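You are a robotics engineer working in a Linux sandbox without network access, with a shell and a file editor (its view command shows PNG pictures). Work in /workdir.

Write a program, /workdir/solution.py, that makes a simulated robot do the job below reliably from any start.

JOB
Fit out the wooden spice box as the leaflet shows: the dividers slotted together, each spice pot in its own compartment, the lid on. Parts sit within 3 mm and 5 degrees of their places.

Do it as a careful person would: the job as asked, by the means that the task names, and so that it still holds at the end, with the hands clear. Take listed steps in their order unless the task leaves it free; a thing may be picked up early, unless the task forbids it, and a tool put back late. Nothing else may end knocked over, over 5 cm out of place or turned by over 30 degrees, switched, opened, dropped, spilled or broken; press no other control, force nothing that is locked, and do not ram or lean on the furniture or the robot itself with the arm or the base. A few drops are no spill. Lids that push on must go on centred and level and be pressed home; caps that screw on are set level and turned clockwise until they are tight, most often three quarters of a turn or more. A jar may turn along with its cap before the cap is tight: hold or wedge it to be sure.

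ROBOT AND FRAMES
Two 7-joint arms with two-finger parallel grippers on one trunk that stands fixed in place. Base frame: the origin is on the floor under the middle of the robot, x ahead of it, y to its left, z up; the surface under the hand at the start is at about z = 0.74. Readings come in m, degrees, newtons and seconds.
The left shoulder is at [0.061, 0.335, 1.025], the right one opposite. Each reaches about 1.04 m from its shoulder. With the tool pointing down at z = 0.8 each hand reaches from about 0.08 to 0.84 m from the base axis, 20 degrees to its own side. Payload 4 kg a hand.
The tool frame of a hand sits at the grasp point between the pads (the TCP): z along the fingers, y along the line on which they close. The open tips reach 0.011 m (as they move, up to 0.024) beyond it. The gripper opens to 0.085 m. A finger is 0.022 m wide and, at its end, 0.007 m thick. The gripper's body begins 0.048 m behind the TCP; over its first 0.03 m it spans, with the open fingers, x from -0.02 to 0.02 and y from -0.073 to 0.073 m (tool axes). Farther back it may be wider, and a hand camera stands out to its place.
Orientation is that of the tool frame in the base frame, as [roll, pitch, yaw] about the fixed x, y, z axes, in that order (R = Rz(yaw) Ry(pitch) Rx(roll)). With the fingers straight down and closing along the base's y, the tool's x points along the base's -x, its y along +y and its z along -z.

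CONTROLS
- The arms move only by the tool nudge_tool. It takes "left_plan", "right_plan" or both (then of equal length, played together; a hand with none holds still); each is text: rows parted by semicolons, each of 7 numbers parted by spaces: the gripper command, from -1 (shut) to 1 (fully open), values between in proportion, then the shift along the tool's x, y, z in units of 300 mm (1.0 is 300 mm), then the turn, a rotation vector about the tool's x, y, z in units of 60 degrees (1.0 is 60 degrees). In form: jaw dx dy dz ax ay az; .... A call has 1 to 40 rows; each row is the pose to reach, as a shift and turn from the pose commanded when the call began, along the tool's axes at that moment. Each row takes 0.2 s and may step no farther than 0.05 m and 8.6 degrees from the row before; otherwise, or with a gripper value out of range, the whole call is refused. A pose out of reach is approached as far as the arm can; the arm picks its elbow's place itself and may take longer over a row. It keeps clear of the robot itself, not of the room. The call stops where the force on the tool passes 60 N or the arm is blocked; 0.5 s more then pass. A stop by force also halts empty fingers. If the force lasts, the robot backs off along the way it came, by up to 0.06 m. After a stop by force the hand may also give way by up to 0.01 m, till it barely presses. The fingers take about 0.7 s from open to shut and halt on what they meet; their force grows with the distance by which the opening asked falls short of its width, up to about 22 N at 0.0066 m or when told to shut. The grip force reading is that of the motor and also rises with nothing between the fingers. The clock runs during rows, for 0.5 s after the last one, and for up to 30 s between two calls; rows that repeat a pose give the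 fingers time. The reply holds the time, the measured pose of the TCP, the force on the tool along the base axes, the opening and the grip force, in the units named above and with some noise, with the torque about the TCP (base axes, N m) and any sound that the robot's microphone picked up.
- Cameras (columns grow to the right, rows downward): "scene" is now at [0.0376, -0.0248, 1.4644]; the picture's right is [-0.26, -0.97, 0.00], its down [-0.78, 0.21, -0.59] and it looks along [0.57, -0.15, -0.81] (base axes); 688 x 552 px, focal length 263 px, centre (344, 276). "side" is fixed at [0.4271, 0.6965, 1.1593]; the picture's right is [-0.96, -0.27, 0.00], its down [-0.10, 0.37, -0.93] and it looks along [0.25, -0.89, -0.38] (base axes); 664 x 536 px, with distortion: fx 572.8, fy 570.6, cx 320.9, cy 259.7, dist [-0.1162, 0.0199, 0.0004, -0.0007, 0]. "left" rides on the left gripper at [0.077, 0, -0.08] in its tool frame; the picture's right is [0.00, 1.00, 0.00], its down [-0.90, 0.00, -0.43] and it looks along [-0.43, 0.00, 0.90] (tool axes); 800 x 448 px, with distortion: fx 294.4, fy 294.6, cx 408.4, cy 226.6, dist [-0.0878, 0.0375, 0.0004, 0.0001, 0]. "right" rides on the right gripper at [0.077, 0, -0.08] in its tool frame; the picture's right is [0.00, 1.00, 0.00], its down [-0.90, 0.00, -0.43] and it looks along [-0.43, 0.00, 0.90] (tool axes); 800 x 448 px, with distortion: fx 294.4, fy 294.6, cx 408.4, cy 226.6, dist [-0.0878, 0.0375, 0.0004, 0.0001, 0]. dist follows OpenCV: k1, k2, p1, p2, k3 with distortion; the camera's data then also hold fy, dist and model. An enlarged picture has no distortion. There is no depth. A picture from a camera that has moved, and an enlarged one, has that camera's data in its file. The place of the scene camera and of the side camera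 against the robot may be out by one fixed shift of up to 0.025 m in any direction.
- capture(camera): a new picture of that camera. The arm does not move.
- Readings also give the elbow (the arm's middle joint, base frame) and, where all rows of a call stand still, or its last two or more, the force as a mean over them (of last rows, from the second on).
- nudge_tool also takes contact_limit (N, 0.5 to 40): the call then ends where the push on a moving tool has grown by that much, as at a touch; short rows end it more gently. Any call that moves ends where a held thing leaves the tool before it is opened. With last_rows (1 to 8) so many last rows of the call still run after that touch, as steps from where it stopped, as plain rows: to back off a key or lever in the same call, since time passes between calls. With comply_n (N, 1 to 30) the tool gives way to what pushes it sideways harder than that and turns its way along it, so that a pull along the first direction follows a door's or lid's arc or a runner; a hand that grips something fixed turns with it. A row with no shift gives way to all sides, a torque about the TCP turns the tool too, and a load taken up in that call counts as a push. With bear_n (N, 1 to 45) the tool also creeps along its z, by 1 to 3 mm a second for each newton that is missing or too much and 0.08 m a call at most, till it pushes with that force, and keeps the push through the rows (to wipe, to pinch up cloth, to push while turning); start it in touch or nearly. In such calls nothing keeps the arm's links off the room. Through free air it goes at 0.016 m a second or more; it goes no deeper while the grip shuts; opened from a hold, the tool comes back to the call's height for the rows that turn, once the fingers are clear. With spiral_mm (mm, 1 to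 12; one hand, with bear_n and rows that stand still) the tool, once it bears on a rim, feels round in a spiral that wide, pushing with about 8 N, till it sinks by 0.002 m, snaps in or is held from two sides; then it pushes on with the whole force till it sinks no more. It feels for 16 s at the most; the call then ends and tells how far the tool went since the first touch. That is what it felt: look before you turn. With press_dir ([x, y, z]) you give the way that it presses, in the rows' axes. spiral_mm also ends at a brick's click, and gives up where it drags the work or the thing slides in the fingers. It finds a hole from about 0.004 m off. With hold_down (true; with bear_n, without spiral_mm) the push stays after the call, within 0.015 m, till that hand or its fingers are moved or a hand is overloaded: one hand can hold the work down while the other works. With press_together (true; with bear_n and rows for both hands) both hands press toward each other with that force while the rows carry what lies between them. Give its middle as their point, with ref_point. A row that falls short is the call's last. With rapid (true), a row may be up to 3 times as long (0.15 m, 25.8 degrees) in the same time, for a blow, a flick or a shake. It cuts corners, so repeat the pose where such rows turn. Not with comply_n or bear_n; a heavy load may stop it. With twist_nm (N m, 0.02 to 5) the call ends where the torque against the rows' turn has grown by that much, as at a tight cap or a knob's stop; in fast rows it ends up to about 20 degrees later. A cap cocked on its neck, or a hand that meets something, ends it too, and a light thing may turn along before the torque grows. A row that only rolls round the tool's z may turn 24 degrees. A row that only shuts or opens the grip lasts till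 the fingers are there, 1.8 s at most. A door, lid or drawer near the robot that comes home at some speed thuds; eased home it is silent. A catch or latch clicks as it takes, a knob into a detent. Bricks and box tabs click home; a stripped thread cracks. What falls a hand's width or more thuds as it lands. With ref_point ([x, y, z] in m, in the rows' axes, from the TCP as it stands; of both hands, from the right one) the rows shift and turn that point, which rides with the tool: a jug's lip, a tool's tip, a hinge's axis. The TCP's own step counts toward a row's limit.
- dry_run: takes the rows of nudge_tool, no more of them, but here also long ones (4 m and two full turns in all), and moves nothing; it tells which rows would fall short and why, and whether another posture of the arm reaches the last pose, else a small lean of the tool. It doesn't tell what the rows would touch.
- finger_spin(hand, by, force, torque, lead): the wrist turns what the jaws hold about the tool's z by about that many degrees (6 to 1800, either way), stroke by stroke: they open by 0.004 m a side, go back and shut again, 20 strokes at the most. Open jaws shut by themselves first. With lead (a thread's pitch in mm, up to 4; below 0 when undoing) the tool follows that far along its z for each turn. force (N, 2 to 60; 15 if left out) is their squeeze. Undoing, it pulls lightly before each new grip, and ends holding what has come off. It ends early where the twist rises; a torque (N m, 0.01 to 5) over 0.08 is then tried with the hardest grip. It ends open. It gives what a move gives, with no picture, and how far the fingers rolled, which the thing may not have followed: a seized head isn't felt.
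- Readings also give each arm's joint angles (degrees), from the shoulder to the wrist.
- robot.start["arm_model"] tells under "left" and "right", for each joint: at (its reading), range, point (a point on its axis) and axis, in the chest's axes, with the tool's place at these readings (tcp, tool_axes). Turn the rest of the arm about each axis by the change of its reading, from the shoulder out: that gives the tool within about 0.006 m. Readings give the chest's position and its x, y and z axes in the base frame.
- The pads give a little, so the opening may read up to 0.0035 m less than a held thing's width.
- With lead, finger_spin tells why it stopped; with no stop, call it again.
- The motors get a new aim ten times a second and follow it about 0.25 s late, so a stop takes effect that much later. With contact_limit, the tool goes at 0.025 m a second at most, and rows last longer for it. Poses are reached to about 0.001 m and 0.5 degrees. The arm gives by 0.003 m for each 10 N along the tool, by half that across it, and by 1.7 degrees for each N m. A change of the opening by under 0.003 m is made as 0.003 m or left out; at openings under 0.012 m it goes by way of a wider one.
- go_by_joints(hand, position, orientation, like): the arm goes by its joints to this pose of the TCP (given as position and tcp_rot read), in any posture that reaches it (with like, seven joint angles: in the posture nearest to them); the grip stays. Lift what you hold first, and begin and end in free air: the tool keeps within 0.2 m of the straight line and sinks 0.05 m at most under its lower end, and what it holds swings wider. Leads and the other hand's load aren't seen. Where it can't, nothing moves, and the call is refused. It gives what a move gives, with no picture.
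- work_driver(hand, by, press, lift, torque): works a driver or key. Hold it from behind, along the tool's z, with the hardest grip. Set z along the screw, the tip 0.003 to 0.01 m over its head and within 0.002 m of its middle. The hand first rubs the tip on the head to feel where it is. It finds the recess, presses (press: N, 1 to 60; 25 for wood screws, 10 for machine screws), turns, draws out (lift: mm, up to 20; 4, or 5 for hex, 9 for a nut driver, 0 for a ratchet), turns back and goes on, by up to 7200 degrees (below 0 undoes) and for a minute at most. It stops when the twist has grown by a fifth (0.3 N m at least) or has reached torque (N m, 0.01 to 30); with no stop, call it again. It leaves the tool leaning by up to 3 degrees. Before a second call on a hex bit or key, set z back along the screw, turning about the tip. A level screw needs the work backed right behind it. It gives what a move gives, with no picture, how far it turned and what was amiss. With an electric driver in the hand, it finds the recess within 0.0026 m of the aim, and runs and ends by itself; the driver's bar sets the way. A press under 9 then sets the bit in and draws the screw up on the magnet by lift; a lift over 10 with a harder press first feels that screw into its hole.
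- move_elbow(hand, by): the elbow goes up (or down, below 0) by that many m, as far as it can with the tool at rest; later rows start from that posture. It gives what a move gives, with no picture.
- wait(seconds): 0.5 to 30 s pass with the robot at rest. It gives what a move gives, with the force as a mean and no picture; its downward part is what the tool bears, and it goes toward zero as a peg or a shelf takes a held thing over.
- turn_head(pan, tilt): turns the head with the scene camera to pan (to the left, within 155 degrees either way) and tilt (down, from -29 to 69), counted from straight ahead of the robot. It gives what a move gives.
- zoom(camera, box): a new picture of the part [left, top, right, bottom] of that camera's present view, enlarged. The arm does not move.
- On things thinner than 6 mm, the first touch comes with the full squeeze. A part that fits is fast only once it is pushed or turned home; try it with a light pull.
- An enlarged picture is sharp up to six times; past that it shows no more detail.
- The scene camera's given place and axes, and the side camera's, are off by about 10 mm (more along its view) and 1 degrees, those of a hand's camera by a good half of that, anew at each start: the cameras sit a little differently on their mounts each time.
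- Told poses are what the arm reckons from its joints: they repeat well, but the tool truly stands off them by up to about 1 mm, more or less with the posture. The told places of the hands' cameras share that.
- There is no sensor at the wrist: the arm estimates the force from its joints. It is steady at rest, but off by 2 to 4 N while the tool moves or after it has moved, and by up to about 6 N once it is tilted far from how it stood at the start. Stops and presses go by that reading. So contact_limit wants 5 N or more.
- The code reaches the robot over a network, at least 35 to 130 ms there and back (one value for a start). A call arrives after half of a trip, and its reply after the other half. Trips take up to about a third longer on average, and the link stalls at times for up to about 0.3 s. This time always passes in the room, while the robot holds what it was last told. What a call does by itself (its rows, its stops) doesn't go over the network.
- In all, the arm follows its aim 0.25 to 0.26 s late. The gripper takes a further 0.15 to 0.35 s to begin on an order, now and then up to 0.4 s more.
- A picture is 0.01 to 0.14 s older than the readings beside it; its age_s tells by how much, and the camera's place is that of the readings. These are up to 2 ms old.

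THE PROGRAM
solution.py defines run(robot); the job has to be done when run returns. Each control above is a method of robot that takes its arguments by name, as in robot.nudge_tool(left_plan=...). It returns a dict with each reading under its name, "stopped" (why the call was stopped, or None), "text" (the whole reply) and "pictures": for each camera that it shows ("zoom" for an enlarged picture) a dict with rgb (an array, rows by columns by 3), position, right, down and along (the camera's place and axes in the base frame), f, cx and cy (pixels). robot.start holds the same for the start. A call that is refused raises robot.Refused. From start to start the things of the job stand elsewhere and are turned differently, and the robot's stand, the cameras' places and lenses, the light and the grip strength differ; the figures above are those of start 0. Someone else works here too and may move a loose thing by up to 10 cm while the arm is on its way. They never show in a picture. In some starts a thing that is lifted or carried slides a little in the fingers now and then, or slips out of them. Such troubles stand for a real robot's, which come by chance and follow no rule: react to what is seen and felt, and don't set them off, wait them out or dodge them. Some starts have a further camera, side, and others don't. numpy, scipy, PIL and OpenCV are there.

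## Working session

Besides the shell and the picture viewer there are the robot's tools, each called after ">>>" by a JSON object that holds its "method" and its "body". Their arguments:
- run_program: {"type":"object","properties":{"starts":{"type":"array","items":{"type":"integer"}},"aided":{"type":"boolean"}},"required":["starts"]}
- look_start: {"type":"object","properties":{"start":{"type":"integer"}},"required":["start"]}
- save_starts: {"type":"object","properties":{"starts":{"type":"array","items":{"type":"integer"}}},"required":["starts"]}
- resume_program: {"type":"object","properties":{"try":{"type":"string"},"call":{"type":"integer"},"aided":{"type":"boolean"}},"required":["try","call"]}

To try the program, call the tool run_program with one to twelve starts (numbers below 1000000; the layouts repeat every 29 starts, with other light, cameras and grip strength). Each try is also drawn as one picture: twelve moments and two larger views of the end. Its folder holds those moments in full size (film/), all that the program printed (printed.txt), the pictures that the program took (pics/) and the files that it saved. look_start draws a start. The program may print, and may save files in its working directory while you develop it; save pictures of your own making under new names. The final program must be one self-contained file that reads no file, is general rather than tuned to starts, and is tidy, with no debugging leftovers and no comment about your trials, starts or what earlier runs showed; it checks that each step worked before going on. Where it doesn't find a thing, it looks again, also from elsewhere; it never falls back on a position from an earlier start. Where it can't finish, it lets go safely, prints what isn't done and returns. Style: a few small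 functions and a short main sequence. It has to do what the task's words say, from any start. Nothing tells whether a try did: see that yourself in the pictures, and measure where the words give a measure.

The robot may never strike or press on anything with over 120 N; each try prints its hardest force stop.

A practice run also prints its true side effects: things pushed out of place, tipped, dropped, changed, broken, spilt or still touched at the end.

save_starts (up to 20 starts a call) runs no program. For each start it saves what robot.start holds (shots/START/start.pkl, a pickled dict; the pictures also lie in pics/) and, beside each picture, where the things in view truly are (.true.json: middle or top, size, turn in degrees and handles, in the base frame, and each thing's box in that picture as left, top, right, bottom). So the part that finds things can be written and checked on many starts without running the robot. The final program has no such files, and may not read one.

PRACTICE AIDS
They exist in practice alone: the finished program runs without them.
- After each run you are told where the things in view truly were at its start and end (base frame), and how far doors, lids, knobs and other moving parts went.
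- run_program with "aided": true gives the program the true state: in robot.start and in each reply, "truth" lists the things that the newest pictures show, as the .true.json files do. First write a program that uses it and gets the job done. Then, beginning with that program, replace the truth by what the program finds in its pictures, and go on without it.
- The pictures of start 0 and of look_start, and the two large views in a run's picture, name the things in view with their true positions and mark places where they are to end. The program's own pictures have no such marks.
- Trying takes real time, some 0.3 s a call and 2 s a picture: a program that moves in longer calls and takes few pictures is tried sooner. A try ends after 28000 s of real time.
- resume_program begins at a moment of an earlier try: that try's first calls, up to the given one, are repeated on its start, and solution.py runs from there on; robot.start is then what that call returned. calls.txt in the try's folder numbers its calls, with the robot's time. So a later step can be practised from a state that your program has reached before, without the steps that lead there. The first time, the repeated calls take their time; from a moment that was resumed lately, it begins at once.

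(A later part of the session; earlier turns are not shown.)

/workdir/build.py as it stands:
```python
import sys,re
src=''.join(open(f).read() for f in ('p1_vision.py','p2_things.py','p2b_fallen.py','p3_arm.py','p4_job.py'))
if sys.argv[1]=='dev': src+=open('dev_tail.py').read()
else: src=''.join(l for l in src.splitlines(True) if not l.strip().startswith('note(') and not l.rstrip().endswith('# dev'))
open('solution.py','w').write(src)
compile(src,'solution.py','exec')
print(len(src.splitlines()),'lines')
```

```bash
cd /workdir && python3 build.py final && sed -n 1,390p solution.py
```

```text
970 lines
"""Fits out the spice box as its leaflet shows: dividers, pots, lid."""
from collections import namedtuple

import cv2
import numpy as np
from numpy.linalg import inv, norm
from scipy.ndimage import gaussian_filter1d
from scipy.optimize import linear_sum_assignment
from scipy.spatial.transform import Rotation

UP = np.array([0.0, 0.0, 1.0])


# ---------------------------------------------------------------- poses (4 x 4, metres and degrees)

def unit(vectors):
    return vectors / norm(vectors, axis=-1, keepdims=True)


def matrix(axes, position):
    out = np.eye(4)
    out[:3, :3], out[:3, 3] = axes, position
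    return out


def pose(x=0.0, y=0.0, z=0.0, yaw=0.0):
    return matrix(Rotation.from_euler("z", yaw, degrees=True).as_matrix(), [x, y, z])


def from_twist(twist):
    return matrix(Rotation.from_rotvec(twist[3:]).as_matrix(), twist[:3])


def to_twist(place):
    return np.r_[place[:3, 3], Rotation.from_matrix(place[:3, :3]).as_rotvec()]


def carry(place, points):
    return points @ place[:3, :3].T + place[:3, 3]


def at_height(place, z):
    return pose(z=z - place[2, 3]) @ place


def yaw_of(place):
    return np.degrees(np.arctan2(place[1, 0], place[0, 0]))


def angle_between(a, b):
    return np.degrees(np.arctan2(norm(np.cross(a, b)), a @ b))


def apart(a, b):
    """Distance between two places, seen from above."""
    return norm(a[:2, 3] - b[:2, 3])


def wrap(angle, period):
    return (angle + period / 2) % period - period / 2


# ---------------------------------------------------------------- outlines: rows of point, outward normal, kind of edge

STRONGEST, BY_HUE, FIRST_BY_HUE = range(3)  # which edge counts where there are several; the first is the innermost


def line(x, y, z, nx, ny, kind=STRONGEST):
    return np.column_stack(np.broadcast_arrays(x, y, z, nx, ny, 0, kind)).astype(float)


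def moved(outline, place):
    return np.column_stack([carry(place, outline[:, :3]), outline[:, 3:6] @ place[:3, :3].T, outline[:, 6]])


def square(half, z=0.0):
    side = line(half, np.linspace(0.005 - half, half - 0.005, 60), z, 1, 0)
    return np.vstack([moved(side, pose(yaw=yaw)) for yaw in (0, 90, 180, 270)])


def circle(radius, z=0.0):
    angle = np.linspace(0, 2 * np.pi, 72, endpoint=False)
    return line(radius * np.cos(angle), radius * np.sin(angle), z, np.cos(angle), np.sin(angle))


def strip(side_points, end_points, end_x=0.0995, end_z=-0.0036, end_kind=BY_HUE):
    half = np.vstack([line(np.linspace(-0.094, 0.094, side_points), 0.003, 0, 0, 1),
                      line(end_x, np.linspace(-0.0015, 0.0015, end_points), end_z, 1, 0, end_kind)])
    return np.vstack([half, moved(half, pose(yaw=180))])


# ---------------------------------------------------------------- seeing

def camera_pose(picture):
    axes = np.column_stack([picture["right"], picture["down"], picture["along"]])
    return matrix(Rotation.from_matrix(axes).as_matrix(), picture["position"])


def mean_colour(colours, low, high):
    """The mean of the colours that rank between two shares, from dark to white."""
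    colours = colours[np.isfinite(colours[..., 0])]
    return colours[np.argsort(colours.min(1))][int(low * len(colours)):int(high * len(colours)) + 1].mean(0)


class View:
    """A hand camera's picture that tells the colour of any point of the room."""

    def __init__(self, picture, camera, tool, width):
        self.rgb = cv2.GaussianBlur(picture["rgb"].astype(np.float32), (0, 0), 0.6)
        self.camera, self.tool, self.width = camera, tool, width
        self.focal = np.array([picture["f"], picture.get("fy", picture["f"])])
        self.centre = np.array([picture["cx"], picture["cy"]]) - 0.5
        self.lens = picture.get("dist", [0] * 5)
        self.white = mean_colour(self.rgb[::8, ::8], 0.75, 0.9)  # that of the table

    def pixels(self, points):
        local = carry(inv(self.camera), points)
        x, y = np.moveaxis(np.clip(local[..., :2] / np.maximum(local[..., 2:], 1e-3), -3, 3), -1, 0)
        k1, k2, p1, p2, k3 = self.lens
        r = x * x + y * y
        gain = 1 + r * (k1 + r * (k2 + r * k3))
        return self.centre + self.focal * np.stack([x * gain + 2 * p1 * x * y + p2 * (r + 2 * x * x),
                                                    y * gain + 2 * p2 * x * y + p1 * (r + 2 * y * y)], -1)

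    def behind_fingers(self, points):
        eye = carry(inv(self.tool), self.camera[:3, 3])
        ray = carry(inv(self.tool), points) - eye
        hit = eye + ray * (0.015 - eye[0]) / np.minimum(ray[..., :1], -1e-6)
        y, z = np.abs(hit[..., 1]) - self.width / 2, hit[..., 2]
        outer = np.interp(z, [-0.055, -0.018, -0.012, 0.02], [0.058, 0.036, 0.019, 0.012])
        return (z < 0.02) & (y < outer) & ((y > -0.17 * self.width - 0.001) | (z < -0.045))

    def colours(self, points):
        """RGB at a grid (rows x columns x 3) of points; NaN where they are out of sight."""
        out = cv2.remap(self.rgb, self.pixels(points).astype(np.float32), None, cv2.INTER_LINEAR,
                        borderValue=(np.nan,) * 3)
        out[self.behind_fingers(points)] = np.nan
        return out


def search(view, shape, around, reach, yaws, cell, count=1):
    """The places within reach of `around`, at its height, where a shape's outline fits best, with their scores."""
    size = int(norm(shape.outline[:, :2], axis=1).max() / cell) + 2
    span = cell * np.arange(-int(reach / cell) - size, int(reach / cell) + size + 1)
    xs, ys = around[0, 3] + span, around[1, 3] + span
    plan = view.colours(np.stack(np.broadcast_arrays(xs[:, None], ys, around[2, 3]), -1))
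    plan = np.log(plan + 25 if shape.tint is None else np.maximum(plan @ shape.tint, 0) + 25)
    slope = np.nan_to_num(cv2.Sobel(plan, -1, 0, 1) + 1j * cv2.Sobel(plan, -1, 1, 0))
    if shape.tint is None:
        power, field = 2, (slope ** 2).sum(2) / ((np.abs(slope) ** 2).sum(2) + 0.1)
    else:
        power, field = 1, shape.outward * slope / np.sqrt(np.abs(slope) ** 2 + 0.3)
    scores = []
    for yaw in yaws:
        turned = moved(shape.outline, pose(yaw=yaw))
        kernel = np.zeros((2 * size + 1,) * 2, complex)
        np.add.at(kernel, tuple(np.rint(turned[:, :2] / cell).astype(int).T + size),
                  (turned[:, 3] + 1j * turned[:, 4]) ** power / len(turned))
        scores.append(sum(cv2.filter2D(part(field), -1, part(kernel).copy())
                          for part in (np.real, np.imag))[size:-size, size:-size])
    best, turn, found = np.max(scores, 0), np.argmax(scores, 0), []
    for _ in range(count):
        i, j = np.unravel_index(best.argmax(), best.shape)
        found.append((pose(xs[i + size], ys[j + size], around[2, 3], yaws[turn[i, j]]), best[i, j]))
        cv2.circle(best, (int(j), int(i)), int(0.048 / cell), -1, -1)
    return found


def edges(view, outline, reach):
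    """For the outline's points in sight: the normal of the sight plane through the edge seen near each,
    how far that plane lies from the point, and a weight that is zero where there is no edge."""
    points, normals = outline[:, :3], outline[:, 3:6]
    eye = view.camera[:3, 3]
    step = 0.5 * np.median((points - eye) @ view.camera[:3, 2]) / view.focal[0]
    n = max(int(reach / step), 3) + 4
    profile = view.colours(points[:, None] + step * np.arange(-n, n + 1)[:, None] * normals[:, None])
    seen = np.isfinite(profile).all((1, 2))
    points, normals, kind, profile = points[seen], normals[seen], outline[seen, 6, None, None], profile[seen]
    slope = gaussian_filter1d(profile, 1.2, axis=1, order=1)
    bright = norm(profile[:, :1], axis=2, keepdims=True) + 1
    inside = profile[:, :1] / bright
    slope -= 0.75 * (kind != STRONGEST) * (slope * inside).sum(2, keepdims=True) * inside
    strength = norm(slope, axis=2)
    passed = np.maximum.accumulate(norm((kind == FIRST_BY_HUE) * np.cumsum(slope, 1) / bright, axis=2), 1)
    peaks = strength[:, 3:-3] * (strength[:, 3:-3] >= np.maximum(strength[:, 2:-4], strength[:, 4:-2]))
    k = (peaks / (1 + (passed[:, :-6] / 0.08) ** 4)).argmax(1) + 3
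    before, peak, after = (strength[np.arange(len(k)), k + d] for d in (-1, 0, 1))
    offset = step * (k - n + np.clip(0.5 * (before - after) / np.minimum(before - 2 * peak + after, -1e-6), -1, 1))
    planes = unit(np.cross(points + offset[:, None] * normals - eye, np.cross(UP, normals)))
    found = (peak > 1.2) & (peak >= np.maximum(before, after))
    return points, planes, offset * (planes * normals).sum(1), found * (0.0003 / step) ** 2


def levers(points, planes, frame):
    """How a small twist of a frame moves points that ride with it toward the planes."""
    local = planes @ frame[:3, :3]
    return np.hstack([local, np.cross(carry(inv(frame), points), local)])


def fit(views, outline, place, slack, reaches=(0.003, 0.0015, 0.001), mount_slack=np.zeros(6)):
    """Moves a place, by about its slack (a twist), till the outline lies on the edges in the views.
    With mount_slack the cameras' common error is found too. Returns the place, the share of the
    outline in sight that fits, and that error."""
    scale, first, state = np.r_[slack, mount_slack], [view.camera for view in views], np.zeros(12)
    for reach in reaches:
        now, rows = place @ from_twist(scale[:6] * state[:6]), []
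        for view, camera in zip(views, first):
            view.camera = camera @ from_twist(scale[6:] * state[6:])
            points, planes, gaps, trust = edges(view, moved(outline, now), reach)
            rows.append(np.column_stack([levers(points, planes, now), -levers(points, planes, view.camera),
                                         gaps, trust]))
        rows = np.vstack(rows)
        gains, gaps, trust = rows[:, :12] * scale, rows[:, 12], rows[:, 13]
        change = np.zeros(12)
        for spread in np.geomspace(reach, max(reach / 6, 0.0002), 8):
            weights = trust / (spread ** 2 + (gaps - gains @ change) ** 2)
            change = np.linalg.solve(gains.T * weights @ gains + np.eye(12), gains.T * weights @ gaps - state)
        state += change
    share = ((trust > 0) & (np.abs(gaps - gains @ change) < 0.0006)).sum() / max(len(rows), len(outline) / 5)
    return place @ from_twist(scale[:6] * state[:6]), share, from_twist(scale[6:] * state[6:])


# ---------------------------------------------------------------- the things of the job

# tint: the mix of R, G, B in which the edges show (None: any change of colour); outward: +1 if it rises outward.
Shape = namedtuple("Shape", "outline tint outward period")
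DARK_WOOD, LIGHT_WOOD = np.float32([0, 0.4, 0.6]), np.float32([1, 0, -1])
BOX = Shape(square(0.108), DARK_WOOD, 1, 90)
LID_RIM = Shape(square(0.108), DARK_WOOD, 1, 90)
LID_FRAME = Shape(np.vstack([square(0.108), square(0.090) * [1, 1, 1, -1, -1, 1, 1]]), DARK_WOOD, 1, 90)
STRIP = Shape(strip(40, 25), LIGHT_WOOD, -1, 180)
HELD_STRIP = STRIP._replace(outline=strip(40, 25, 0.0972, 0, FIRST_BY_HUE))  # near by, it ends at the bevel's top
SEATED_STRIP = STRIP._replace(outline=strip(40, 0))
RINGS = Shape(np.vstack([circle(0.0237), circle(0.0259)]), None, 0, 5)
RACK_PITCH = 0.034
RACK = Shape(np.vstack([moved(strip(60, 15), pose(y=RACK_PITCH * (k - 1.5))) for k in range(4)]), LIGHT_WOOD, -1, 180)

FLAT = np.array([0.005, 0.005, 0, 0, 0, 0.03])
LEVEL = np.array([0.005, 0.005, 0.003, 0, 0, 0.03])
FREE = np.array([0.005, 0.005, 0.003, 0.03, 0.03, 0.03])

# A part's origin is the middle of its outline. rest: its height as laid out; hang: how far the part reaches below it;
# grip: the height of the fingers' lowest corner over it; grip_period: the hand may take it every so many degrees.
Part = namedtuple("Part", "shape rest hang grip grip_period opening width")
TABLE, FLOOR, RIM, PITCH = 0.740, 0.749, 0.808, 0.066
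LEAFLET, WALL = 0.80, -0.505  # the leaflet stands behind this x, the wall beyond this y from the box
DIVIDER = Part(STRIP, 0.789, 0.038, -0.023, 180, 0.020, 0.006)
POT = Part(RINGS, 0.7767, 0.0367, 0.0015, 5, 0.026, 0.013)
LID = Part(LID_RIM, 0.7547, 0.0147, 0.002, 5, 0.036, 0.022)

# Places in the box, from the middle of its rim, in the leaflet's order. Pots go with the colour of their spice.
LOWER_PLACES = [pose(x, 0, -0.021, -90) for x in (PITCH / 2, -PITCH / 2)]
UPPER_PLACES = [pose(0, y, -0.021, 0) for y in (-PITCH / 2, PITCH / 2)]
SPICES = {"turmeric": (0.93, 0.68, 0.14), "chilli": (0.68, 0.23, 0.17), "coriander": (0.75, 0.63, 0.42),
          "cardamom": (0.38, 0.49, 0.22), "salt": (0.89, 0.89, 0.88), "mustard": (0.27, 0.25, 0.22),
          "cumin": (0.46, 0.35, 0.25), "rock salt": (0.92, 0.64, 0.66), "mace": (0.89, 0.43, 0.16)}
POT_PLACES = {name: pose(PITCH * (1 - k // 3), PITCH * (1 - k % 3), -0.0223) for k, name in enumerate(SPICES)}
LID_PLACE = pose(z=0.0087)


class Trouble(Exception):
    """A step did not work."""


class Missing(Trouble):
    """A part has to be looked for again."""


class BoxMoved(Missing):
    """The box has to be looked for again."""


def in_box(box, points):
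    return np.abs(carry(inv(box), points)[..., :2]).max(-1) < 0.125


def measure(views, shape, guess, reach=0.012, slack=FLAT, sags=(0,)):
    """The place of a thing near a guessed place, or that much lower; None if the views don't show it there."""
    round_ = shape is RINGS
    yaws = yaw_of(guess) + (np.zeros(1) if round_ else np.arange(-5, 5.1, 1.0))
    place, score = max((search(views[0], shape, pose(z=-sag) @ guess, reach, yaws, 0.0005 if round_ else 0.001)[0]
                        for sag in sags), key=lambda found: found[1])
    place = place @ pose(yaw=-yaw_of(guess)) @ matrix(guess[:3, :3], 0)
    place, share, _ = fit(views, shape.outline, place, slack * [1, 1, 1, 1, 1, not round_],
                          (0.001, 0.001) if round_ else (0.003, 0.0015, 0.001))
    return place if (score > 0.3 and share > 0.4 if round_ else score > 0.15 and share > 0.6) else None


def slot_mark(view, place):
    """How plainly a divider's top edge is broken where its slots lie."""
    along = np.arange(-0.012, 0.0121, 0.001)
    points = np.stack(np.broadcast_arrays(np.array([[-PITCH / 2], [PITCH / 2]]) + along, 0, 0), -1)
    tone = np.log(view.colours(carry(place, points)) + 10)
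    ramp = np.linspace(tone[:, :3].mean(1), tone[:, -3:].mean(1), len(along), axis=1)
    return np.nan_to_num(norm(tone - ramp, axis=2).mean(1)).max()


def colour_misfit(view, colours, spices):
    """How unlike some spices the colours in a view are; hue counts for more than brightness."""
    r, g, b = np.moveaxis(1.4 * np.log((colours / view.white + 0.35) / np.add(spices, 0.35)), -1, 0)
    return norm([r - g, g - b, 0.2 * (r + g + b)], axis=0)


def spice_misfits(view, place):
    """How unlike each spice the top of a pot looks, where it doesn't shine."""
    top = view.colours(carry(place, np.stack([circle(r)[:, :3] for r in (0.011, 0.014, 0.017, 0.02)])))
    return colour_misfit(view, mean_colour(top, 0.05, 0.3), list(SPICES.values()))


# ---------------------------------------------------------------- a pot that has fallen: rows of middle and axis

def wire(radius, heights, angles, low, high, lengthwise=0):
    """Points of a pot with its axis along z, seen from the side of x. Rows: point, direction of the edge there,
    and the range of the cosine between the axis and the line of sight in which it shows."""
    z, a = (grid.ravel() for grid in np.meshgrid(np.subtract(heights, POT.hang / 2), np.radians(angles)))
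    direction = (0, 0, 1) if lengthwise else (-np.sin(a), np.cos(a), 0)
    return np.column_stack(np.broadcast_arrays(radius * np.cos(a), radius * np.sin(a), z, *direction, low, high))


NEAR, AROUND = np.linspace(-77, 77, 8), np.arange(0, 360, 45)
POT_EDGES = np.vstack([wire(0.026, [0.0085, 0.024], NEAR, -0.85, 0.85),
                       wire(0.026, [0.0365], NEAR, -0.85, 2), wire(0.026, [0.0365], NEAR + 180, 0.2, 2),
                       wire(0.026, [0.001], NEAR, -2, 0.85), wire(0.026, [0.001], NEAR + 180, -2, -0.2),
                       wire(0.0237, [0.0365], AROUND, 0.2, 2), wire(0.0065, [0.05], AROUND[::2], -0.4, 2),
                       wire(0.026, [0.005, 0.012, 0.02, 0.03], [-84, 84], -0.85, 0.85, lengthwise=1),
                       wire(0.0065, [0.041, 0.044, 0.047], [-84, 84], -0.4, 0.85, lengthwise=1)])
POT_COLOURED = np.vstack([wire(0.026, [0.012, 0.02], [-50, 0, 50], -2, 0.85),
                          wire(0.018, [0.0365], AROUND[::2], 0.4, 2)])


def edge_field(view, blur):
    """Per pixel, the doubled direction of the edges near it."""
    bright = np.log(view.rgb + 25)
    slope = cv2.Sobel(bright, -1, 1, 0) + 1j * cv2.Sobel(bright, -1, 0, 1)
    field = (slope ** 2).sum(2) / ((np.abs(slope) ** 2).sum(2) + 0.02)
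    return cv2.GaussianBlur(np.dstack([field.real, field.imag]).astype(np.float32), (0, 0), blur)


def pot_likeness(view, field, pots, spice):
    """How much a view looks like a pot of a spice in each of some poses."""
    middles, axes = pots[:, None, :3], pots[:, 3:]
    sight = unit(view.camera[:3, 3] - pots[:, :3])
    across, facing = unit(np.cross(axes, sight)), (axes * sight).sum(1, keepdims=True)
    frames = np.stack([np.cross(across, axes), across, axes], 1)
    shown, dyed = (np.clip(0.5 + 5 * np.minimum(facing - rows[:, 6], rows[:, 7] - facing), 0, 1)
                   for rows in (POT_EDGES, POT_COLOURED))
    runs = (view.pixels(middles + 0.001 * frames) - view.pixels(middles)) @ [1, 1j] @ POT_EDGES[:, 3:6].T
    seen = cv2.remap(field, view.pixels(middles + POT_EDGES[:, :3] @ frames).astype(np.float32), None, cv2.INTER_LINEAR)
    outline = -(shown * (seen @ [1, 1j] * runs.conj() / runs).real).sum(1) / np.sqrt(60 * shown.sum(1))
    misfit = colour_misfit(view, view.colours(middles + POT_COLOURED[:, :3] @ frames), spice)
    return outline * np.sqrt(np.average(np.nan_to_num(1 / (1 + (misfit / 0.35) ** 2)), 1, dyed))


def mean_likeness(views, pots, spice, blur):
    sums, counts = np.zeros(len(pots)), np.ones(len(pots))
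    for view in views:
        field = edge_field(view, blur)
        for batch in np.array_split(np.arange(len(pots)), len(pots) // 5000 + 1):
            batch = batch[np.isfinite(view.colours(pots[batch, None, :3] + circle(0.028)[::18, :3])).all((1, 2))]
            if len(batch):
                sums[batch] += pot_likeness(view, field, pots[batch], spice)
                counts[batch] += 1
    return sums / counts


def fit_fallen(views, spice, box, others, middle, reach):
    """Tries poses of a pot at rest around a point, apart from the other pots, and refines the best of them.
    Returns the very best, and its likeness."""
    rng, count = np.random.default_rng(0), 8000 + int(2.5e6 * reach ** 2)
    axes = rng.normal(size=(count, 3))
    axes[::3, 2] = 0  # many a fallen pot lies flat
    pots = np.c_[middle + rng.uniform(-reach, reach, (count, 3)), unit(axes)]
    ground = np.where(in_box(box, pots[:, :3]), np.where(pots[:, 5] > 0.9, DIVIDER.rest, FLOOR), TABLE)
    pots[:, 2] = ground + 0.026 * norm(pots[:, 3:5], axis=1) + POT.hang / 2 * np.abs(pots[:, 5])
    for spread in np.geomspace(1, 0.08, 14):
        taken = (pots[:, 0] > LEAFLET) | (norm(pots[:, None, :2] - others, axis=2) < 0.033).any(1)
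        likeness = mean_likeness(views, pots, spice, max(3 * spread, 0.8)) - taken
        pots = pots[np.argsort(-likeness)]
        cells = np.floor(pots / (spread ** 0.5 * np.array([0.008, 0.008, 0.02, 0.5, 0.5, 0.5])))
        best = pots[np.sort(np.unique(cells, axis=0, return_index=True)[1])][:int(400 * spread)]
        steps = spread * rng.normal(size=(8 * len(best), 6)) * np.repeat([0.003, 0.15], 3)
        pots = np.vstack([best, np.repeat(best, 8, 0) + steps])
        pots[:, 3:] = unit(pots[:, 3:])
    return best[0], likeness.max()


# ---------------------------------------------------------------- the arms

FINGERS, WRIST = 0.0235, 0.333  # from the finger tips back to the TCP, and to the wrist
UPPER_ARM, FOREARM = 0.421, 0.314
```

```bash
cd /workdir && sed -n 390,700p solution.py
```

```text
UPPER_ARM, FOREARM = 0.421, 0.314
CLEAR = 0.90                    # a height of the TCP at which the fingers pass over all things of the job
FRONT = LEAFLET - 0.04          # the x up to which the hand may pass sideways
SMALLEST_STEPS = np.repeat([0.001, np.radians(0.5)], 3)
LEANS = np.arange(26, 44)
TURNS = np.arange(0, 360, 5)


def hand(x, y, z, heading, lean):
    """The tool pose with the finger tips at a point, leaning forward toward the heading."""
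    axes = Rotation.from_euler("ZYX", [heading, -lean, 180], degrees=True).as_matrix()
    return matrix(axes, np.array([x, y, z]) - FINGERS * axes[:, 2])


class Arm:
    def __init__(self, robot, side, home):
        self.robot, self.side, self.home = robot, side, home
        self.shoulder = np.array([0.061, 0.335 if side == "left" else -0.335, 1.025])
        self.opening = 0.085
        self.read(robot.start)
        self.camera_to_tool = []  # as told with each picture
        self.trim = np.eye(4)     # from the camera's told pose to its true one

    def read(self, reply):
        turn = Rotation.from_euler("xyz", reply[self.side + "_tcp_rot"], degrees=True)
        self.tool = matrix(turn.as_matrix(), reply[self.side + "_position"])
        self.width = reply[self.side + "_width"]
        joints = np.abs(reply[self.side + "_joint angles"])
        self.twisted, self.rolled = joints[2] > 25, joints[4] > 95  # the upper arm; the forearm
        return reply.get("stopped")

    def posture(self, goal):
        """The joint angles that reach a pose with the elbow at its highest."""
        x, y, z = carry(goal, UP * (FINGERS - WRIST)) - self.shoulder
        span = min(norm([x, y, z]), UPPER_ARM + FOREARM - 0.001)
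        bend = np.arccos((span ** 2 - UPPER_ARM ** 2 - FOREARM ** 2) / (2 * UPPER_ARM * FOREARM))
        bearing, tilt = np.arctan2(y, x), np.arccos(z / norm([x, y, z])) - np.arcsin(FOREARM * np.sin(bend) / span)
        forearm = Rotation.from_euler("ZY", [bearing, tilt + bend])
        roll, pitch, turn = (forearm.inv() * Rotation.from_matrix(goal[:3, :3])).as_euler("ZYZ")
        sense = -np.sign(self.shoulder[1])
        return wrap(np.degrees([sense * bearing, tilt, 0, bend, -sense * roll, pitch, np.pi - sense * turn]), 360)

    def swing(self, goal):
        """Goes to a pose by the joints, so that the elbow stays up."""
        angles = Rotation.from_matrix(goal[:3, :3]).as_euler("xyz", degrees=True)
        try:
            self.read(self.robot.go_by_joints(hand=self.side, position=goal[:3, 3].tolist(),
                                              orientation=angles.tolist(), like=self.posture(goal).tolist()))
        except self.robot.Refused:
            self.move(goal)

    def move(self, goal, step=0.04, **options):
        """Goes straight to a pose. Tells whether it ended at a touch, if contact_limit is given."""
        twist = to_twist(inv(self.tool) @ goal)
        count = int(max(norm(twist[:3]) / step, norm(twist[3:]) / 0.13)) + 1
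        shares = np.minimum(np.arange(1, count + 3) / count, 1)
        rows = ["%.4f " % (self.opening / 0.0425 - 1) + " ".join("%.5f" % value for value in row)
                for row in np.outer(shares, twist / np.repeat([0.3, np.pi / 3], 3))]
        stopped = self.read(self.robot.nudge_tool(**{self.side + "_plan": "; ".join(rows)}, **options))
        if stopped and not (options and "as was asked" in stopped):
            raise Trouble(f"the {self.side} arm stopped: {stopped}")
        return bool(stopped)

    def set_fingers(self, opening):
        self.opening = opening
        self.move(self.tool)

    def lower(self, depth, force):
        return self.move(pose(z=-depth) @ self.tool, step=0.004, contact_limit=force)

    def settle(self, goal, rider=np.eye(4)):
        """Brings a frame that rides with the tool as near to a pose as the arm's smallest steps allow."""
        self.move(goal @ inv(rider), step=0.015)
        for _ in range(6):
            now = self.tool @ rider
            error = np.r_[(goal - now)[:3, 3], to_twist(goal @ inv(now))[3:]] / SMALLEST_STEPS
            steps = from_twist(np.where(np.abs(error) > 0.55, error, 0) * SMALLEST_STEPS)
            if np.abs(error).max() <= 0.55:
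                return
            self.move(matrix(steps[:3, :3] @ self.tool[:3, :3], steps[:3, 3] + self.tool[:3, 3]))

    def travel(self, goal, front=FRONT, by_joints=False):
        """Goes to a pose over the things on the table; sideways only before the line x = front."""
        if self.tool[2, 3] < min(goal[2, 3], CLEAR) - 0.005:
            self.move(at_height(self.tool, min(goal[2, 3], CLEAR)), step=0.02)
        if abs(self.tool[1, 3] - goal[1, 3]) > 0.05:
            for end in (self.tool, goal):
                if end[0, 3] > front:
                    self.move(pose(x=front - end[0, 3]) @ end)
        (self.swing if by_joints else self.move)(goal)

    def park(self):
        if self.twisted:  # so near the trunk as home, the elbow would swing out
            self.travel(pose(x=0.15) @ self.home)
            self.swing(self.home)
        elif norm((self.tool - self.home)[:3, 3]) > 0.01:
            self.travel(self.home)

    def view_of(self, reply, name):
        picture = reply["pictures"][name]
        told = camera_pose(picture)
        self.camera_to_tool.append(to_twist(inv(told) @ self.tool))
        return View(picture, told @ self.trim, told @ from_twist(np.mean(self.camera_to_tool, 0)), self.width)

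    def aimed(self, tool, point):
        """A tool pose, shifted level till the camera looks straight at a point."""
        camera = tool @ inv(from_twist(np.mean(self.camera_to_tool, 0)))
        middle = camera[:3, 3] + camera[:3, 2] * (point[2] - camera[2, 3]) / camera[2, 2]
        return pose(*(point - middle)) @ tool

    def look(self, details=()):
        """A picture of the hand's camera, and an enlarged one of each of the given points that it shows."""
        views = [self.view_of(self.robot.capture(camera=self.side), self.side)]
        corner = np.array(views[0].rgb.shape[1::-1]) - (160, 90)
        for point in details:
            if np.isfinite(views[0].colours(point[None, None])).all():
                left, top = np.clip(views[0].pixels(point) - (80, 45), 0, corner).astype(int).tolist()
                reply = self.robot.zoom(camera=self.side, box=[left, top, left + 160, top + 90])
                views.append(self.view_of(reply, "zoom"))
        return views

    def steepest(self, point):
        """The pose over a point with the fingers as nearly straight down as the arm's reach allows."""
        out = point[:2] - self.shoulder[:2]
        lean = np.degrees(np.arcsin(np.clip((norm(out) - np.clip(norm(out), 0.35, 0.69)) / WRIST, -0.5, 0.5)))
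        return at_height(hand(*point, np.degrees(np.arctan2(out[1], out[0])), lean), CLEAR)

    def strain(self, place, headings):
        """How awkward it is to take something at a place, for each lean (rows) and heading (columns)."""
        right = self.side == "right"
        headings, leans = wrap(headings, 360), LEANS[:, None]
        h, l = np.radians(headings), np.radians(leans)
        x = place[0, 3] - WRIST * np.sin(l) * np.cos(h) - self.shoulder[0]
        y = place[1, 3] - WRIST * np.sin(l) * np.sin(h) - self.shoulder[1]
        z = WRIST * np.cos(l) - self.shoulder[2]
        swing = headings - np.degrees(np.arctan2(y, x))
        limits = [norm([x, y, 0 * x + z + 0.87], axis=0) - 0.70, 0.31 - norm([x, y, 0 * x + z + 0.77], axis=0),
                  0.14 - x, (np.abs(headings + (25 if right else 45)) - (75 if right else 87)) / 500]
        if right:  # a wall runs along this side: keep the elbow and the camera in
            limits += [0.0019 * np.maximum(swing + 45, 0) - 0.6 * y - 0.045,
                       (place[1, 3] < -0.36) * (33 - leans) / 500]
        return (200 * sum(np.maximum(limit, 0) for limit in limits)
                + ((swing + 25 * right) / 90) ** 2 + (leans - LEANS[0]) / 30)


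def plan_grasp(arm, part, source, goal):
    """The easiest way to carry a part: its strain, the tool's pose on the part, and the part's turn at the goal."""
    first, last = yaw_of(source) + TURNS, yaw_of(goal) + TURNS
    allowed = (TURNS[:, None] % part.grip_period == 0) & ((TURNS[:, None] - TURNS) % part.shape.period == 0)
    cost = (arm.strain(source, first)[:, :, None] + arm.strain(goal, last)[:, None]
            + np.where(allowed, (wrap(first[:, None] - last, 360) / 120) ** 2, np.inf))
    lean, start, end = np.unravel_index(cost.argmin(), cost.shape)
    tips = part.grip + 0.011 * np.sin(np.radians(LEANS[lean]))
    return cost.min(), pose(yaw=TURNS[start]) @ hand(0.005, 0, tips, 0, LEANS[lean]), pose(yaw=TURNS[end] - TURNS[start])


# ---------------------------------------------------------------- finding the things

# Finger tip poses (x, y, z, heading, lean) to look around from.
BOX_LOOKOUTS = [(0.52, 0.0, 1.05, -10, 28), (0.58, 0.12, 1.05, -45, 28), (0.45, -0.1, 1.05, -20, 32)]
RACK_LOOKOUTS = [(0.54, 0.33, 1.05, -80, 26), (0.42, 0.25, 1.05, 0, 26), (0.62, 0.2, 1.05, -45, 26)]
LID_LOOKOUTS = [(0.68, 0.27, 1.02, 0, 28), (0.5, 0.25, 1.05, 0, 26), (0.55, 0.05, 1.05, -20, 28)]
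POT_LOOKOUTS = [(0.66, -0.02, 1.0, 15, 30), (0.42, 0.0, 1.0, 15, 26), (0.40, -0.18, 1.0, -10, 26),
                (0.40, -0.34, 1.0, -30, 26), (0.56, -0.30, 1.0, -25, 26), (0.74, -0.30, 1.0, -20, 30)]
# The same from the middle of the box's rim, for finding how a camera sits.
TRIM_POSES = {"left": [(-0.05, 0, 0.17, 0, 26), (-0.03, 0.05, 0.09, 0, 26), (-0.02, -0.04, 0.11, -20, 28),
                       (0.04, 0.05, 0.09, -85, 30), (-0.04, 0.05, 0.13, -85, 30)],
              "right": [(-0.05, -0.02, 0.17, 20, 26), (-0.04, 0.04, 0.09, 20, 28), (-0.01, -0.06, 0.09, 25, 26),
                        (-0.03, 0.03, 0.11, -25, 28)]}


def candidates(arm, shape, height, lookouts, cell):
    """Looks around from one pose after another; yields what still looks like the shape from right above."""
    yaws = np.arange(-shape.period / 2, shape.period / 2, 2)
    arm.opening = 0.085
    for lookout in lookouts:
        arm.travel(hand(*lookout))
        view, = arm.look()
        for guess, _ in search(view, shape, at_height(view.camera, height), 0.3, yaws, cell, 2):
            arm.travel(hand(min(guess[0, 3] - 0.05, FRONT), guess[1, 3], 1.0, -15, 28))
            (place, score), = search(arm.look()[0], shape, guess, 0.04, yaws, cell)
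            if score > 0.4:
                yield place


def trim_camera(arm, box):
    """Finds how the hand's camera really sits by looking at the box from several sides. Returns the box's place."""
    views, arm.opening = [], 0.085
    for x, y, z, heading, lean in TRIM_POSES[arm.side]:
        arm.travel(hand(box[0, 3] + x, box[1, 3] + y, RIM + z, heading, lean))
        views += arm.look()
    box, share, trim = fit(views, BOX.outline, box, FLAT, (0.025, 0.018, 0.012, 0.008, 0.005, 0.003, 0.002, 0.001, 0.001),
                           np.repeat([0.002, 0.001], 3))
    if share < 0.75 or norm(trim[:3, 3]) > 0.03:
        return None
    arm.trim = arm.trim @ trim
    return box


def find_box(arm):
    for guess in candidates(arm, BOX, RIM, BOX_LOOKOUTS, 0.004):
        box = trim_camera(arm, guess)
        if box is not None:
            return box
    raise Trouble("the box is not to be seen")


def find_dividers(arm, box):
    """The places of the dividers that stand outside the box, by name."""
    for shape in (RACK, STRIP):
        for guess in candidates(arm, shape, DIVIDER.rest, RACK_LOOKOUTS, 0.002):
            if in_box(box, guess[:3, 3]):
                continue
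            if shape is RACK:
                guess = guess @ pose(y=RACK_PITCH / 2)
            heading = wrap(yaw_of(guess) + 45, 180) - 45
            arm.travel(hand(guess[0, 3], guess[1, 3], 0.95, heading, 26) @ pose(x=-0.03))
            views = arm.look()
            row = [measure(views, STRIP, guess @ pose(y=k * RACK_PITCH), 0.008) for k in range(-3, 4)]
            marks = [(slot_mark(views[0], place), place) for place in row
                     if place is not None and not in_box(box, place[:3, 3])]
            if marks:
                return {LOWER: [place for mark, place in marks if mark > 0.12],
                        UPPER: [place for mark, place in marks if mark <= 0.12]}
    return {}


def find_lid(arm, box):
    for guess in candidates(arm, LID_FRAME, LID.rest, LID_LOOKOUTS, 0.003):
        if not in_box(box, guess[:3, 3]):
            return {"lid": [guess]}
    return {}


def survey(arm, shift=0.0):
    """Pictures of the table where the pots stand, and of the box."""
    arm.set_fingers(0.085)
    views = []
    for lookout in POT_LOOKOUTS:
        arm.travel(pose(-shift, shift) @ hand(*lookout), by_joints=True)
        views += arm.look()
    return views


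def standing_pots(views, box):
    """For each upright pot on the table or in the box: its place, and how unlike each spice it looks."""
    pots = []
    for view in views:
        inside = search(view, RINGS, box @ POT_PLACES["salt"], 0.08, [0], 0.001, 9)
        outside = search(view, RINGS, at_height(view.camera, POT.rest), 0.3, [0], 0.001, 18)
        for place, score in inside + [found for found in outside if not in_box(box, found[0][:3, 3])]:
            if score > 0.4:
                pot = next((pot for pot in pots if apart(pot[0][1], place) < 0.012), [])
                if not pot:
                    pots.append(pot)
                pot.append((score, place, spice_misfits(view, place)))
    for pot in pots:
        scores, places, misfits = zip(*pot)
        place = places[np.argmax(scores)]
        if max(scores) > (0.72 if in_box(box, place[:3, 3]) else 0.54):  # an empty compartment looks a little round
            yield place, np.median(misfits, 0)


def find_pots(views, box, installed):
    """The places of the upright pots, by name. In doubt, an installed pot is taken to be where it was put."""
    pots, unlike = list(standing_pots(views, box)), 0.42
    cost = np.reshape([misfits - [0.2 * (name in installed and apart(place, box @ spot) < 0.01)
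                                  for name, spot in POT_PLACES.items()] for place, misfits in pots], (-1, len(SPICES)))
    pairs = zip(*linear_sum_assignment(np.minimum(cost, unlike)))
    return {list(SPICES)[k]: [pots[i][0]] for i, k in pairs if cost[i, k] < unlike}


def find_fallen(arm, views, box, name, others):
    """Looks for a pot in any pose, first in the given views, then from near by. Returns its middle and axis."""
    for _ in range(3):
        guess, _ = fit_fallen(views, SPICES[name], box, others, box[:3, 3] - [0.15, 0.15, 0], 0.34)
        close = []
        for x, y in ((-0.03, 0.05), (-0.03, -0.05), (-0.09, 0), (0.02, 0)):
            arm.travel(hand(np.clip(guess[0] + x, 0.3, FRONT), max(guess[1] + y, -0.36), 0.92, -10, 28))
            close += arm.look()
        pot, likeness = fit_fallen(close, SPICES[name], box, others, guess[:3], 0.025)
        if likeness > 0.21:
            return pot[:3], pot[3:]
        others = np.vstack([others, guess[:2]])
    raise Missing("it is not to be seen, upright or not")


# ---------------------------------------------------------------- handling a part

def ends_of(part, place):
    return carry(place, np.array([[0.0995, 0, 0], [-0.0995, 0, 0]])) if part is DIVIDER else ()


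def inspect(arm, part, guess, grasp, box):
    """Goes over a part with the hand turned as it would take it, and measures it."""
    arm.opening = part.opening + 0.04 * (part is DIVIDER)
    arm.travel(arm.aimed(at_height(guess @ grasp, CLEAR), guess[:3, 3]))
    if part is DIVIDER and in_box(box, guess[:3, 3]):  # the walls fix it lengthwise
        place = measure(arm.look(), SEATED_STRIP, guess, 0.004)
        if place is not None:
            place = place @ pose(x=(inv(place) @ guess)[0, 3])
    else:
        place = measure(arm.look(ends_of(part, guess)), part.shape, guess, 0.012, FLAT if part is POT else LEVEL)
    if place is None or abs(place[2, 3] - guess[2, 3]) > 0.002:
        raise Missing("it is not where it should be")
    return place


def pick(arm, part, place, grasp):
    """Grips a part that is seen to stand still. Returns its pose in the tool's frame."""
    arm.opening = part.opening
```

```bash
cd /workdir && sed -n 700,975p solution.py
```

```text
    arm.opening = part.opening
    for _ in range(2):
        arm.settle(pose(z=0.035) @ place @ grasp)
        seen = measure(arm.look(), part.shape, place, 0.006)
        if seen is None or apart(seen, place) > 0.003:
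            raise Missing("it has moved")
        place = seen
    if arm.lower(arm.tool[2, 3] - (place @ grasp)[2, 3], 8):
        raise Trouble("the fingers met something")
    arm.set_fingers(0)
    if not holds(arm, part):
        raise Trouble("the grip missed")
    return check_hold(arm, part, inv(arm.tool) @ place, 0.003)


def holds(arm, part):
    return arm.opening == 0 and -0.004 < arm.width - part.width < 0.002


def check_hold(arm, part, hold, play):
    """Checks that a part is still in the hand, and within some play of its pose there. Returns that pose."""
    if not holds(arm, part):
        raise Trouble("it slipped out")
    if part is POT:  # the fingers hide it, and centre it
        return hold
    views = arm.look(ends_of(part, arm.tool @ hold))
    guess = views[0].tool @ hold
    if part is LID:
        seen = measure(views, part.shape, guess, play + 0.002, FREE, np.arange(0, 0.01, 0.001))
    else:
        seen = measure(views, HELD_STRIP, guess, play + 0.002)
    if seen is None or apart(seen, guess) > play:
        raise Trouble("it slid in the fingers")
    return inv(views[0].tool) @ seen


def measure_box(arm, box):
    seen = measure(arm.look(), BOX, box, 0.003, LEVEL)
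    if seen is None:
        raise BoxMoved("the box is not where it was")
    return seen


def put(arm, part, hold, box, spot):
    """Carries the part in the hand over the box and lowers it into its place. Returns the box's place."""
    foot = pose(z=-part.hang)
    over = at_height(box @ spot, RIM + 0.015) @ inv(hold @ foot)
    arm.move(at_height(arm.tool, over[2, 3]), step=0.02)
    if part is POT and arm.rolled:  # the wrist would run into its stop on the way
        arm.swing(pose(z=0.04) @ arm.tool)
    arm.travel(over, box[0, 3] - 0.05 if part is LID else FRONT)
    if part is LID:
        hold = check_hold(arm, part, hold, 0.006)
    else:
        check_hold(arm, part, hold, 0.0006)
        box = measure_box(arm, box)
    arm.settle(at_height(box @ spot, box[2, 3] + 0.003), hold @ foot)
    if apart(arm.tool @ hold @ foot, box @ spot) > 0.003:
        raise Trouble("the arm does not reach its place")
    if part is DIVIDER:
        if arm.lower(0.012, 8):
            raise Trouble("it catches on the rim")
        check_hold(arm, part, hold, 0.0013)
    arm.lower((arm.tool @ hold)[2, 3] - (box @ spot)[2, 3] + 0.004, 8)
    if (arm.tool @ hold)[2, 3] > (box @ spot)[2, 3] + (0.012 if part is POT else 0.002):
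        raise Trouble("it does not go home")
    if part is DIVIDER:
        check_hold(arm, part, hold, 0.002)
    return box


def put_back(arm, origin):
    """Sets the thing in the hand down where it was taken."""
    arm.travel(at_height(origin, CLEAR), min(arm.tool[0, 3], FRONT))
    arm.settle(pose(z=0.04) @ origin)
    arm.lower(0.042, 8)


def transfer(arm, part, source, grasp, box, spot):
    """Moves a part to its spot in the box. Returns the box's place."""
    try:
        hold = pick(arm, part, source, grasp)
        origin = arm.tool
        try:
            return put(arm, part, hold, box, spot)
        except Trouble:
            if holds(arm, part):
                put_back(arm, origin)
            raise
    finally:
        arm.set_fingers(part.opening)
        arm.move(at_height(arm.tool, CLEAR), step=0.02)


def fallen_grasps(steep, middle, axis, box):
    """Ways to take a fallen pot with the fingers along those of a steep tool pose: by its knob or its body, with the
    camera on the knob's side, or by top and bottom. Each way has a pose, a width, and a gap to open by."""
    lean, across = angle_between(-steep[:3, 2], axis), unit(np.cross(axis, steep[:3, 2]))
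    pot = matrix(np.column_stack([np.cross(across, axis), across, axis]), middle)
    over = pot @ hand(0, 0, 0, 0, lean)
    knob = pot @ hand(0.007, 0, POT.hang / 2 + POT.grip + 0.011 * np.sin(np.radians(lean)), 0, lean), POT.width, 0.021
    body = over @ pose(z=0.008), 0.052, 0.023
    faces = over @ pose(z=-0.013, yaw=np.copysign(90, over[:3, 1] @ steep[:3, 0])), POT.hang, 0.009
    ways = [faces, knob] if abs(axis[2]) < 0.2 and in_box(box, middle) else [knob, body, faces][int(lean > 110):]
    return [way for way in ways if (way[0] @ pose(x=0.1))[1, 3] > box[1, 3] + WALL]


def grip_fallen(arm, middle, axis, box):
    """Lifts a pot that is not upright. Returns its middle in the tool's frame, and the opening that frees it."""
    steep = arm.steepest(middle)
    aside = pose(y=max(box[1, 3] + WALL + 0.2 - middle[1], 0))  # where the camera has room to swing round
    for grasp, width, gap in fallen_grasps(steep, middle, axis, box):
        arm.opening = width + gap
        arm.travel(aside @ steep)
        arm.swing(aside @ at_height(grasp, CLEAR))
        arm.move(at_height(grasp, CLEAR))
        arm.settle(pose(z=0.045) @ grasp)
        arm.lower(0.045, 8)
        arm.set_fingers(0)
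        hold, held = carry(inv(arm.tool), middle), 0.75 * width < arm.width < width + 0.004
        if not held:
            arm.set_fingers(width + gap)
        arm.travel(aside @ at_height(grasp, CLEAR))
        arm.swing(aside @ steep)
        if held:
            return hold, width + gap
    raise Trouble("the fingers can't get at it")


def stand_up(arm, middle, axis, box, others):
    """Sets a fallen pot down on a free spot of the table, turned toward upright as far as the hand can lean."""
    spots = np.mgrid[0.64:FRONT:0.01, WALL + 0.135:-0.19:0.01].reshape(2, -1).T + [0, box[1, 3]]
    spot = np.r_[spots[norm(spots[:, None] - others, axis=2).min(1, initial=0.1).argmax()], TABLE + 0.06]
    hold, opening = grip_fallen(arm, middle, axis, box)
    try:
        lean = min(angle_between(-arm.tool[:3, 2], axis), 50)
        arm.travel(arm.steepest(spot))
        tool = hand(0, 0, 0, yaw_of(arm.tool), lean)
        tool[:3, 3] += spot - carry(tool, hold)
        arm.move(at_height(tool, CLEAR))
        arm.move(tool, step=0.02)
        arm.lower(0.045, 8)
    finally:
        arm.set_fingers(opening)
        arm.move(at_height(arm.tool, CLEAR), step=0.02)


# ---------------------------------------------------------------- the job

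LOWER, UPPER = "divider with its slots up", "divider with its slots down"
DIVIDER_STEPS = [(LOWER, DIVIDER, spot) for spot in LOWER_PLACES] + [(UPPER, DIVIDER, spot) for spot in UPPER_PLACES]
POT_STEPS = [(name, POT, spot) for name, spot in POT_PLACES.items()]
LID_STEP = ("lid", LID, LID_PLACE)


class Bench:
    """The two arms, and where the box and the parts were last seen."""

    def __init__(self, robot):
        self.left = Arm(robot, "left", hand(0.45, 0.35, 1.03, 0, 25))
        self.right = Arm(robot, "right", hand(0.42, -0.30, 1.05, -10, 25))
        self.box, self.seen, self.installed = None, {}, set()

    def use(self, arm):
        (self.left if arm is self.right else self.right).park()
        if arm.twisted:
            arm.park()
        return arm

    def prepare(self):
        for arm in (self.left, self.right):
            arm.swing(arm.home)
        self.box = find_box(self.left)
        if trim_camera(self.use(self.right), self.box) is None:
            raise Trouble("the right hand's camera does not show the box")

    def look_for_pots(self, shift=0.0):
        views = survey(self.use(self.right), shift)
        self.seen = find_pots(views, self.box, self.installed)
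        return views

    def rescue(self, name, shift):
        """Looks for a pot that may have fallen over or lie on top of something, and stands it on the table."""
        views = self.look_for_pots(shift)
        others = np.reshape([places[0][:2, 3] for other, places in self.seen.items() if other != name], (-1, 2))
        middle, axis = find_fallen(self.right, views, self.box, name, others)
        if angle_between(axis, UP) < 10 and middle[2] < FLOOR + POT.hang:
            self.seen[name] = [pose(*middle[:2], POT.hang + (FLOOR if in_box(self.box, middle) else TABLE))]
        else:
            self.seen = {}
            stand_up(self.use(self.right), middle, axis, self.box, others)

    def locate(self, name, part):
        """Where the next part of a name is; looks around if that is not known."""
        if not self.seen.get(name):
            if part is POT:
                self.look_for_pots()
            else:
                self.seen = (find_lid if part is LID else find_dividers)(self.use(self.left), self.box)
        if not self.seen.get(name):
            raise Missing("it is not to be seen")
        return self.seen[name][0]

    def sits(self, place, spot):
        return apart(place, self.box @ spot) < 0.002 and place[2, 3] < (self.box @ spot)[2, 3] + 0.002

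    def bring(self, part, place, spot):
        """Measures a part, and moves it to its spot unless it sits there. Returns where it is seen then."""
        own = self.right if part is POT else self.left
        plans = {arm: plan_grasp(arm, part, place, self.box @ spot) for arm in (self.left, self.right)}
        arm = self.use(min(plans, key=lambda arm: plans[arm][0] + 5 * (arm is not own)))
        _, grasp, turn = plans[arm]
        if part is LID:
            arm.travel(at_height(self.box @ spot @ turn @ grasp, CLEAR))
            self.box = measure_box(arm, self.box)
        place = inspect(arm, part, place, grasp, self.box)
        if self.sits(place, spot):
            return place
        self.box = transfer(arm, part, place, grasp, self.box, spot @ turn)
        return inspect(arm, part, self.box @ spot @ turn, grasp, self.box)

    def install(self, name, part, spot):
        """Brings a part to its spot, and tries again till it is seen to sit there."""
        misses = 0
        for attempt in range(14):
            try:
                if attempt % 5 == 4:  # the box may have been pushed a little
                    self.box = find_box(self.use(self.left))
                if part is POT and misses >= 2:
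                    misses = 1
                    self.rescue(name, 0.02 * (attempt % 3))
                self.seen[name][0] = place = self.bring(part, self.locate(name, part), spot)
                if self.sits(place, spot):
                    del self.seen[name][0]
                    self.installed.add(name)
                    return
            except Trouble as trouble:
                print(f"{name}: {trouble}")
                if isinstance(trouble, Missing):
                    self.seen, misses = {}, misses + 1
                if isinstance(trouble, BoxMoved):
                    self.box = find_box(self.use(self.left))
        raise Trouble(f"the {name} is not in its place")

    def stray_pots(self):
        """Looks over all pots once more; returns the steps that have to be done again."""
        self.look_for_pots()
        return [(name, part, spot) for name, part, spot in POT_STEPS
                if not any(self.sits(place, spot) for place in self.seen.get(name, ()))]

    def clear_away(self):
        for arm in (self.left, self.right):
            try:
                arm.park()
            except Trouble as trouble:
                print(trouble)


def run(robot):
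    bench, steps = Bench(robot), DIVIDER_STEPS + POT_STEPS + [LID_STEP]
    try:
        bench.prepare()
        while len(steps) > 1:
            bench.install(*steps[0])
            del steps[0]
        for step in bench.stray_pots() + steps:
            bench.install(*step)
        print("The spice box is fitted out.")
    except (Trouble, robot.Refused) as trouble:
        print(f"Not finished: {trouble}. Still to go in: {', '.join(name for name, _, _ in steps)}.")
    bench.clear_away()
```

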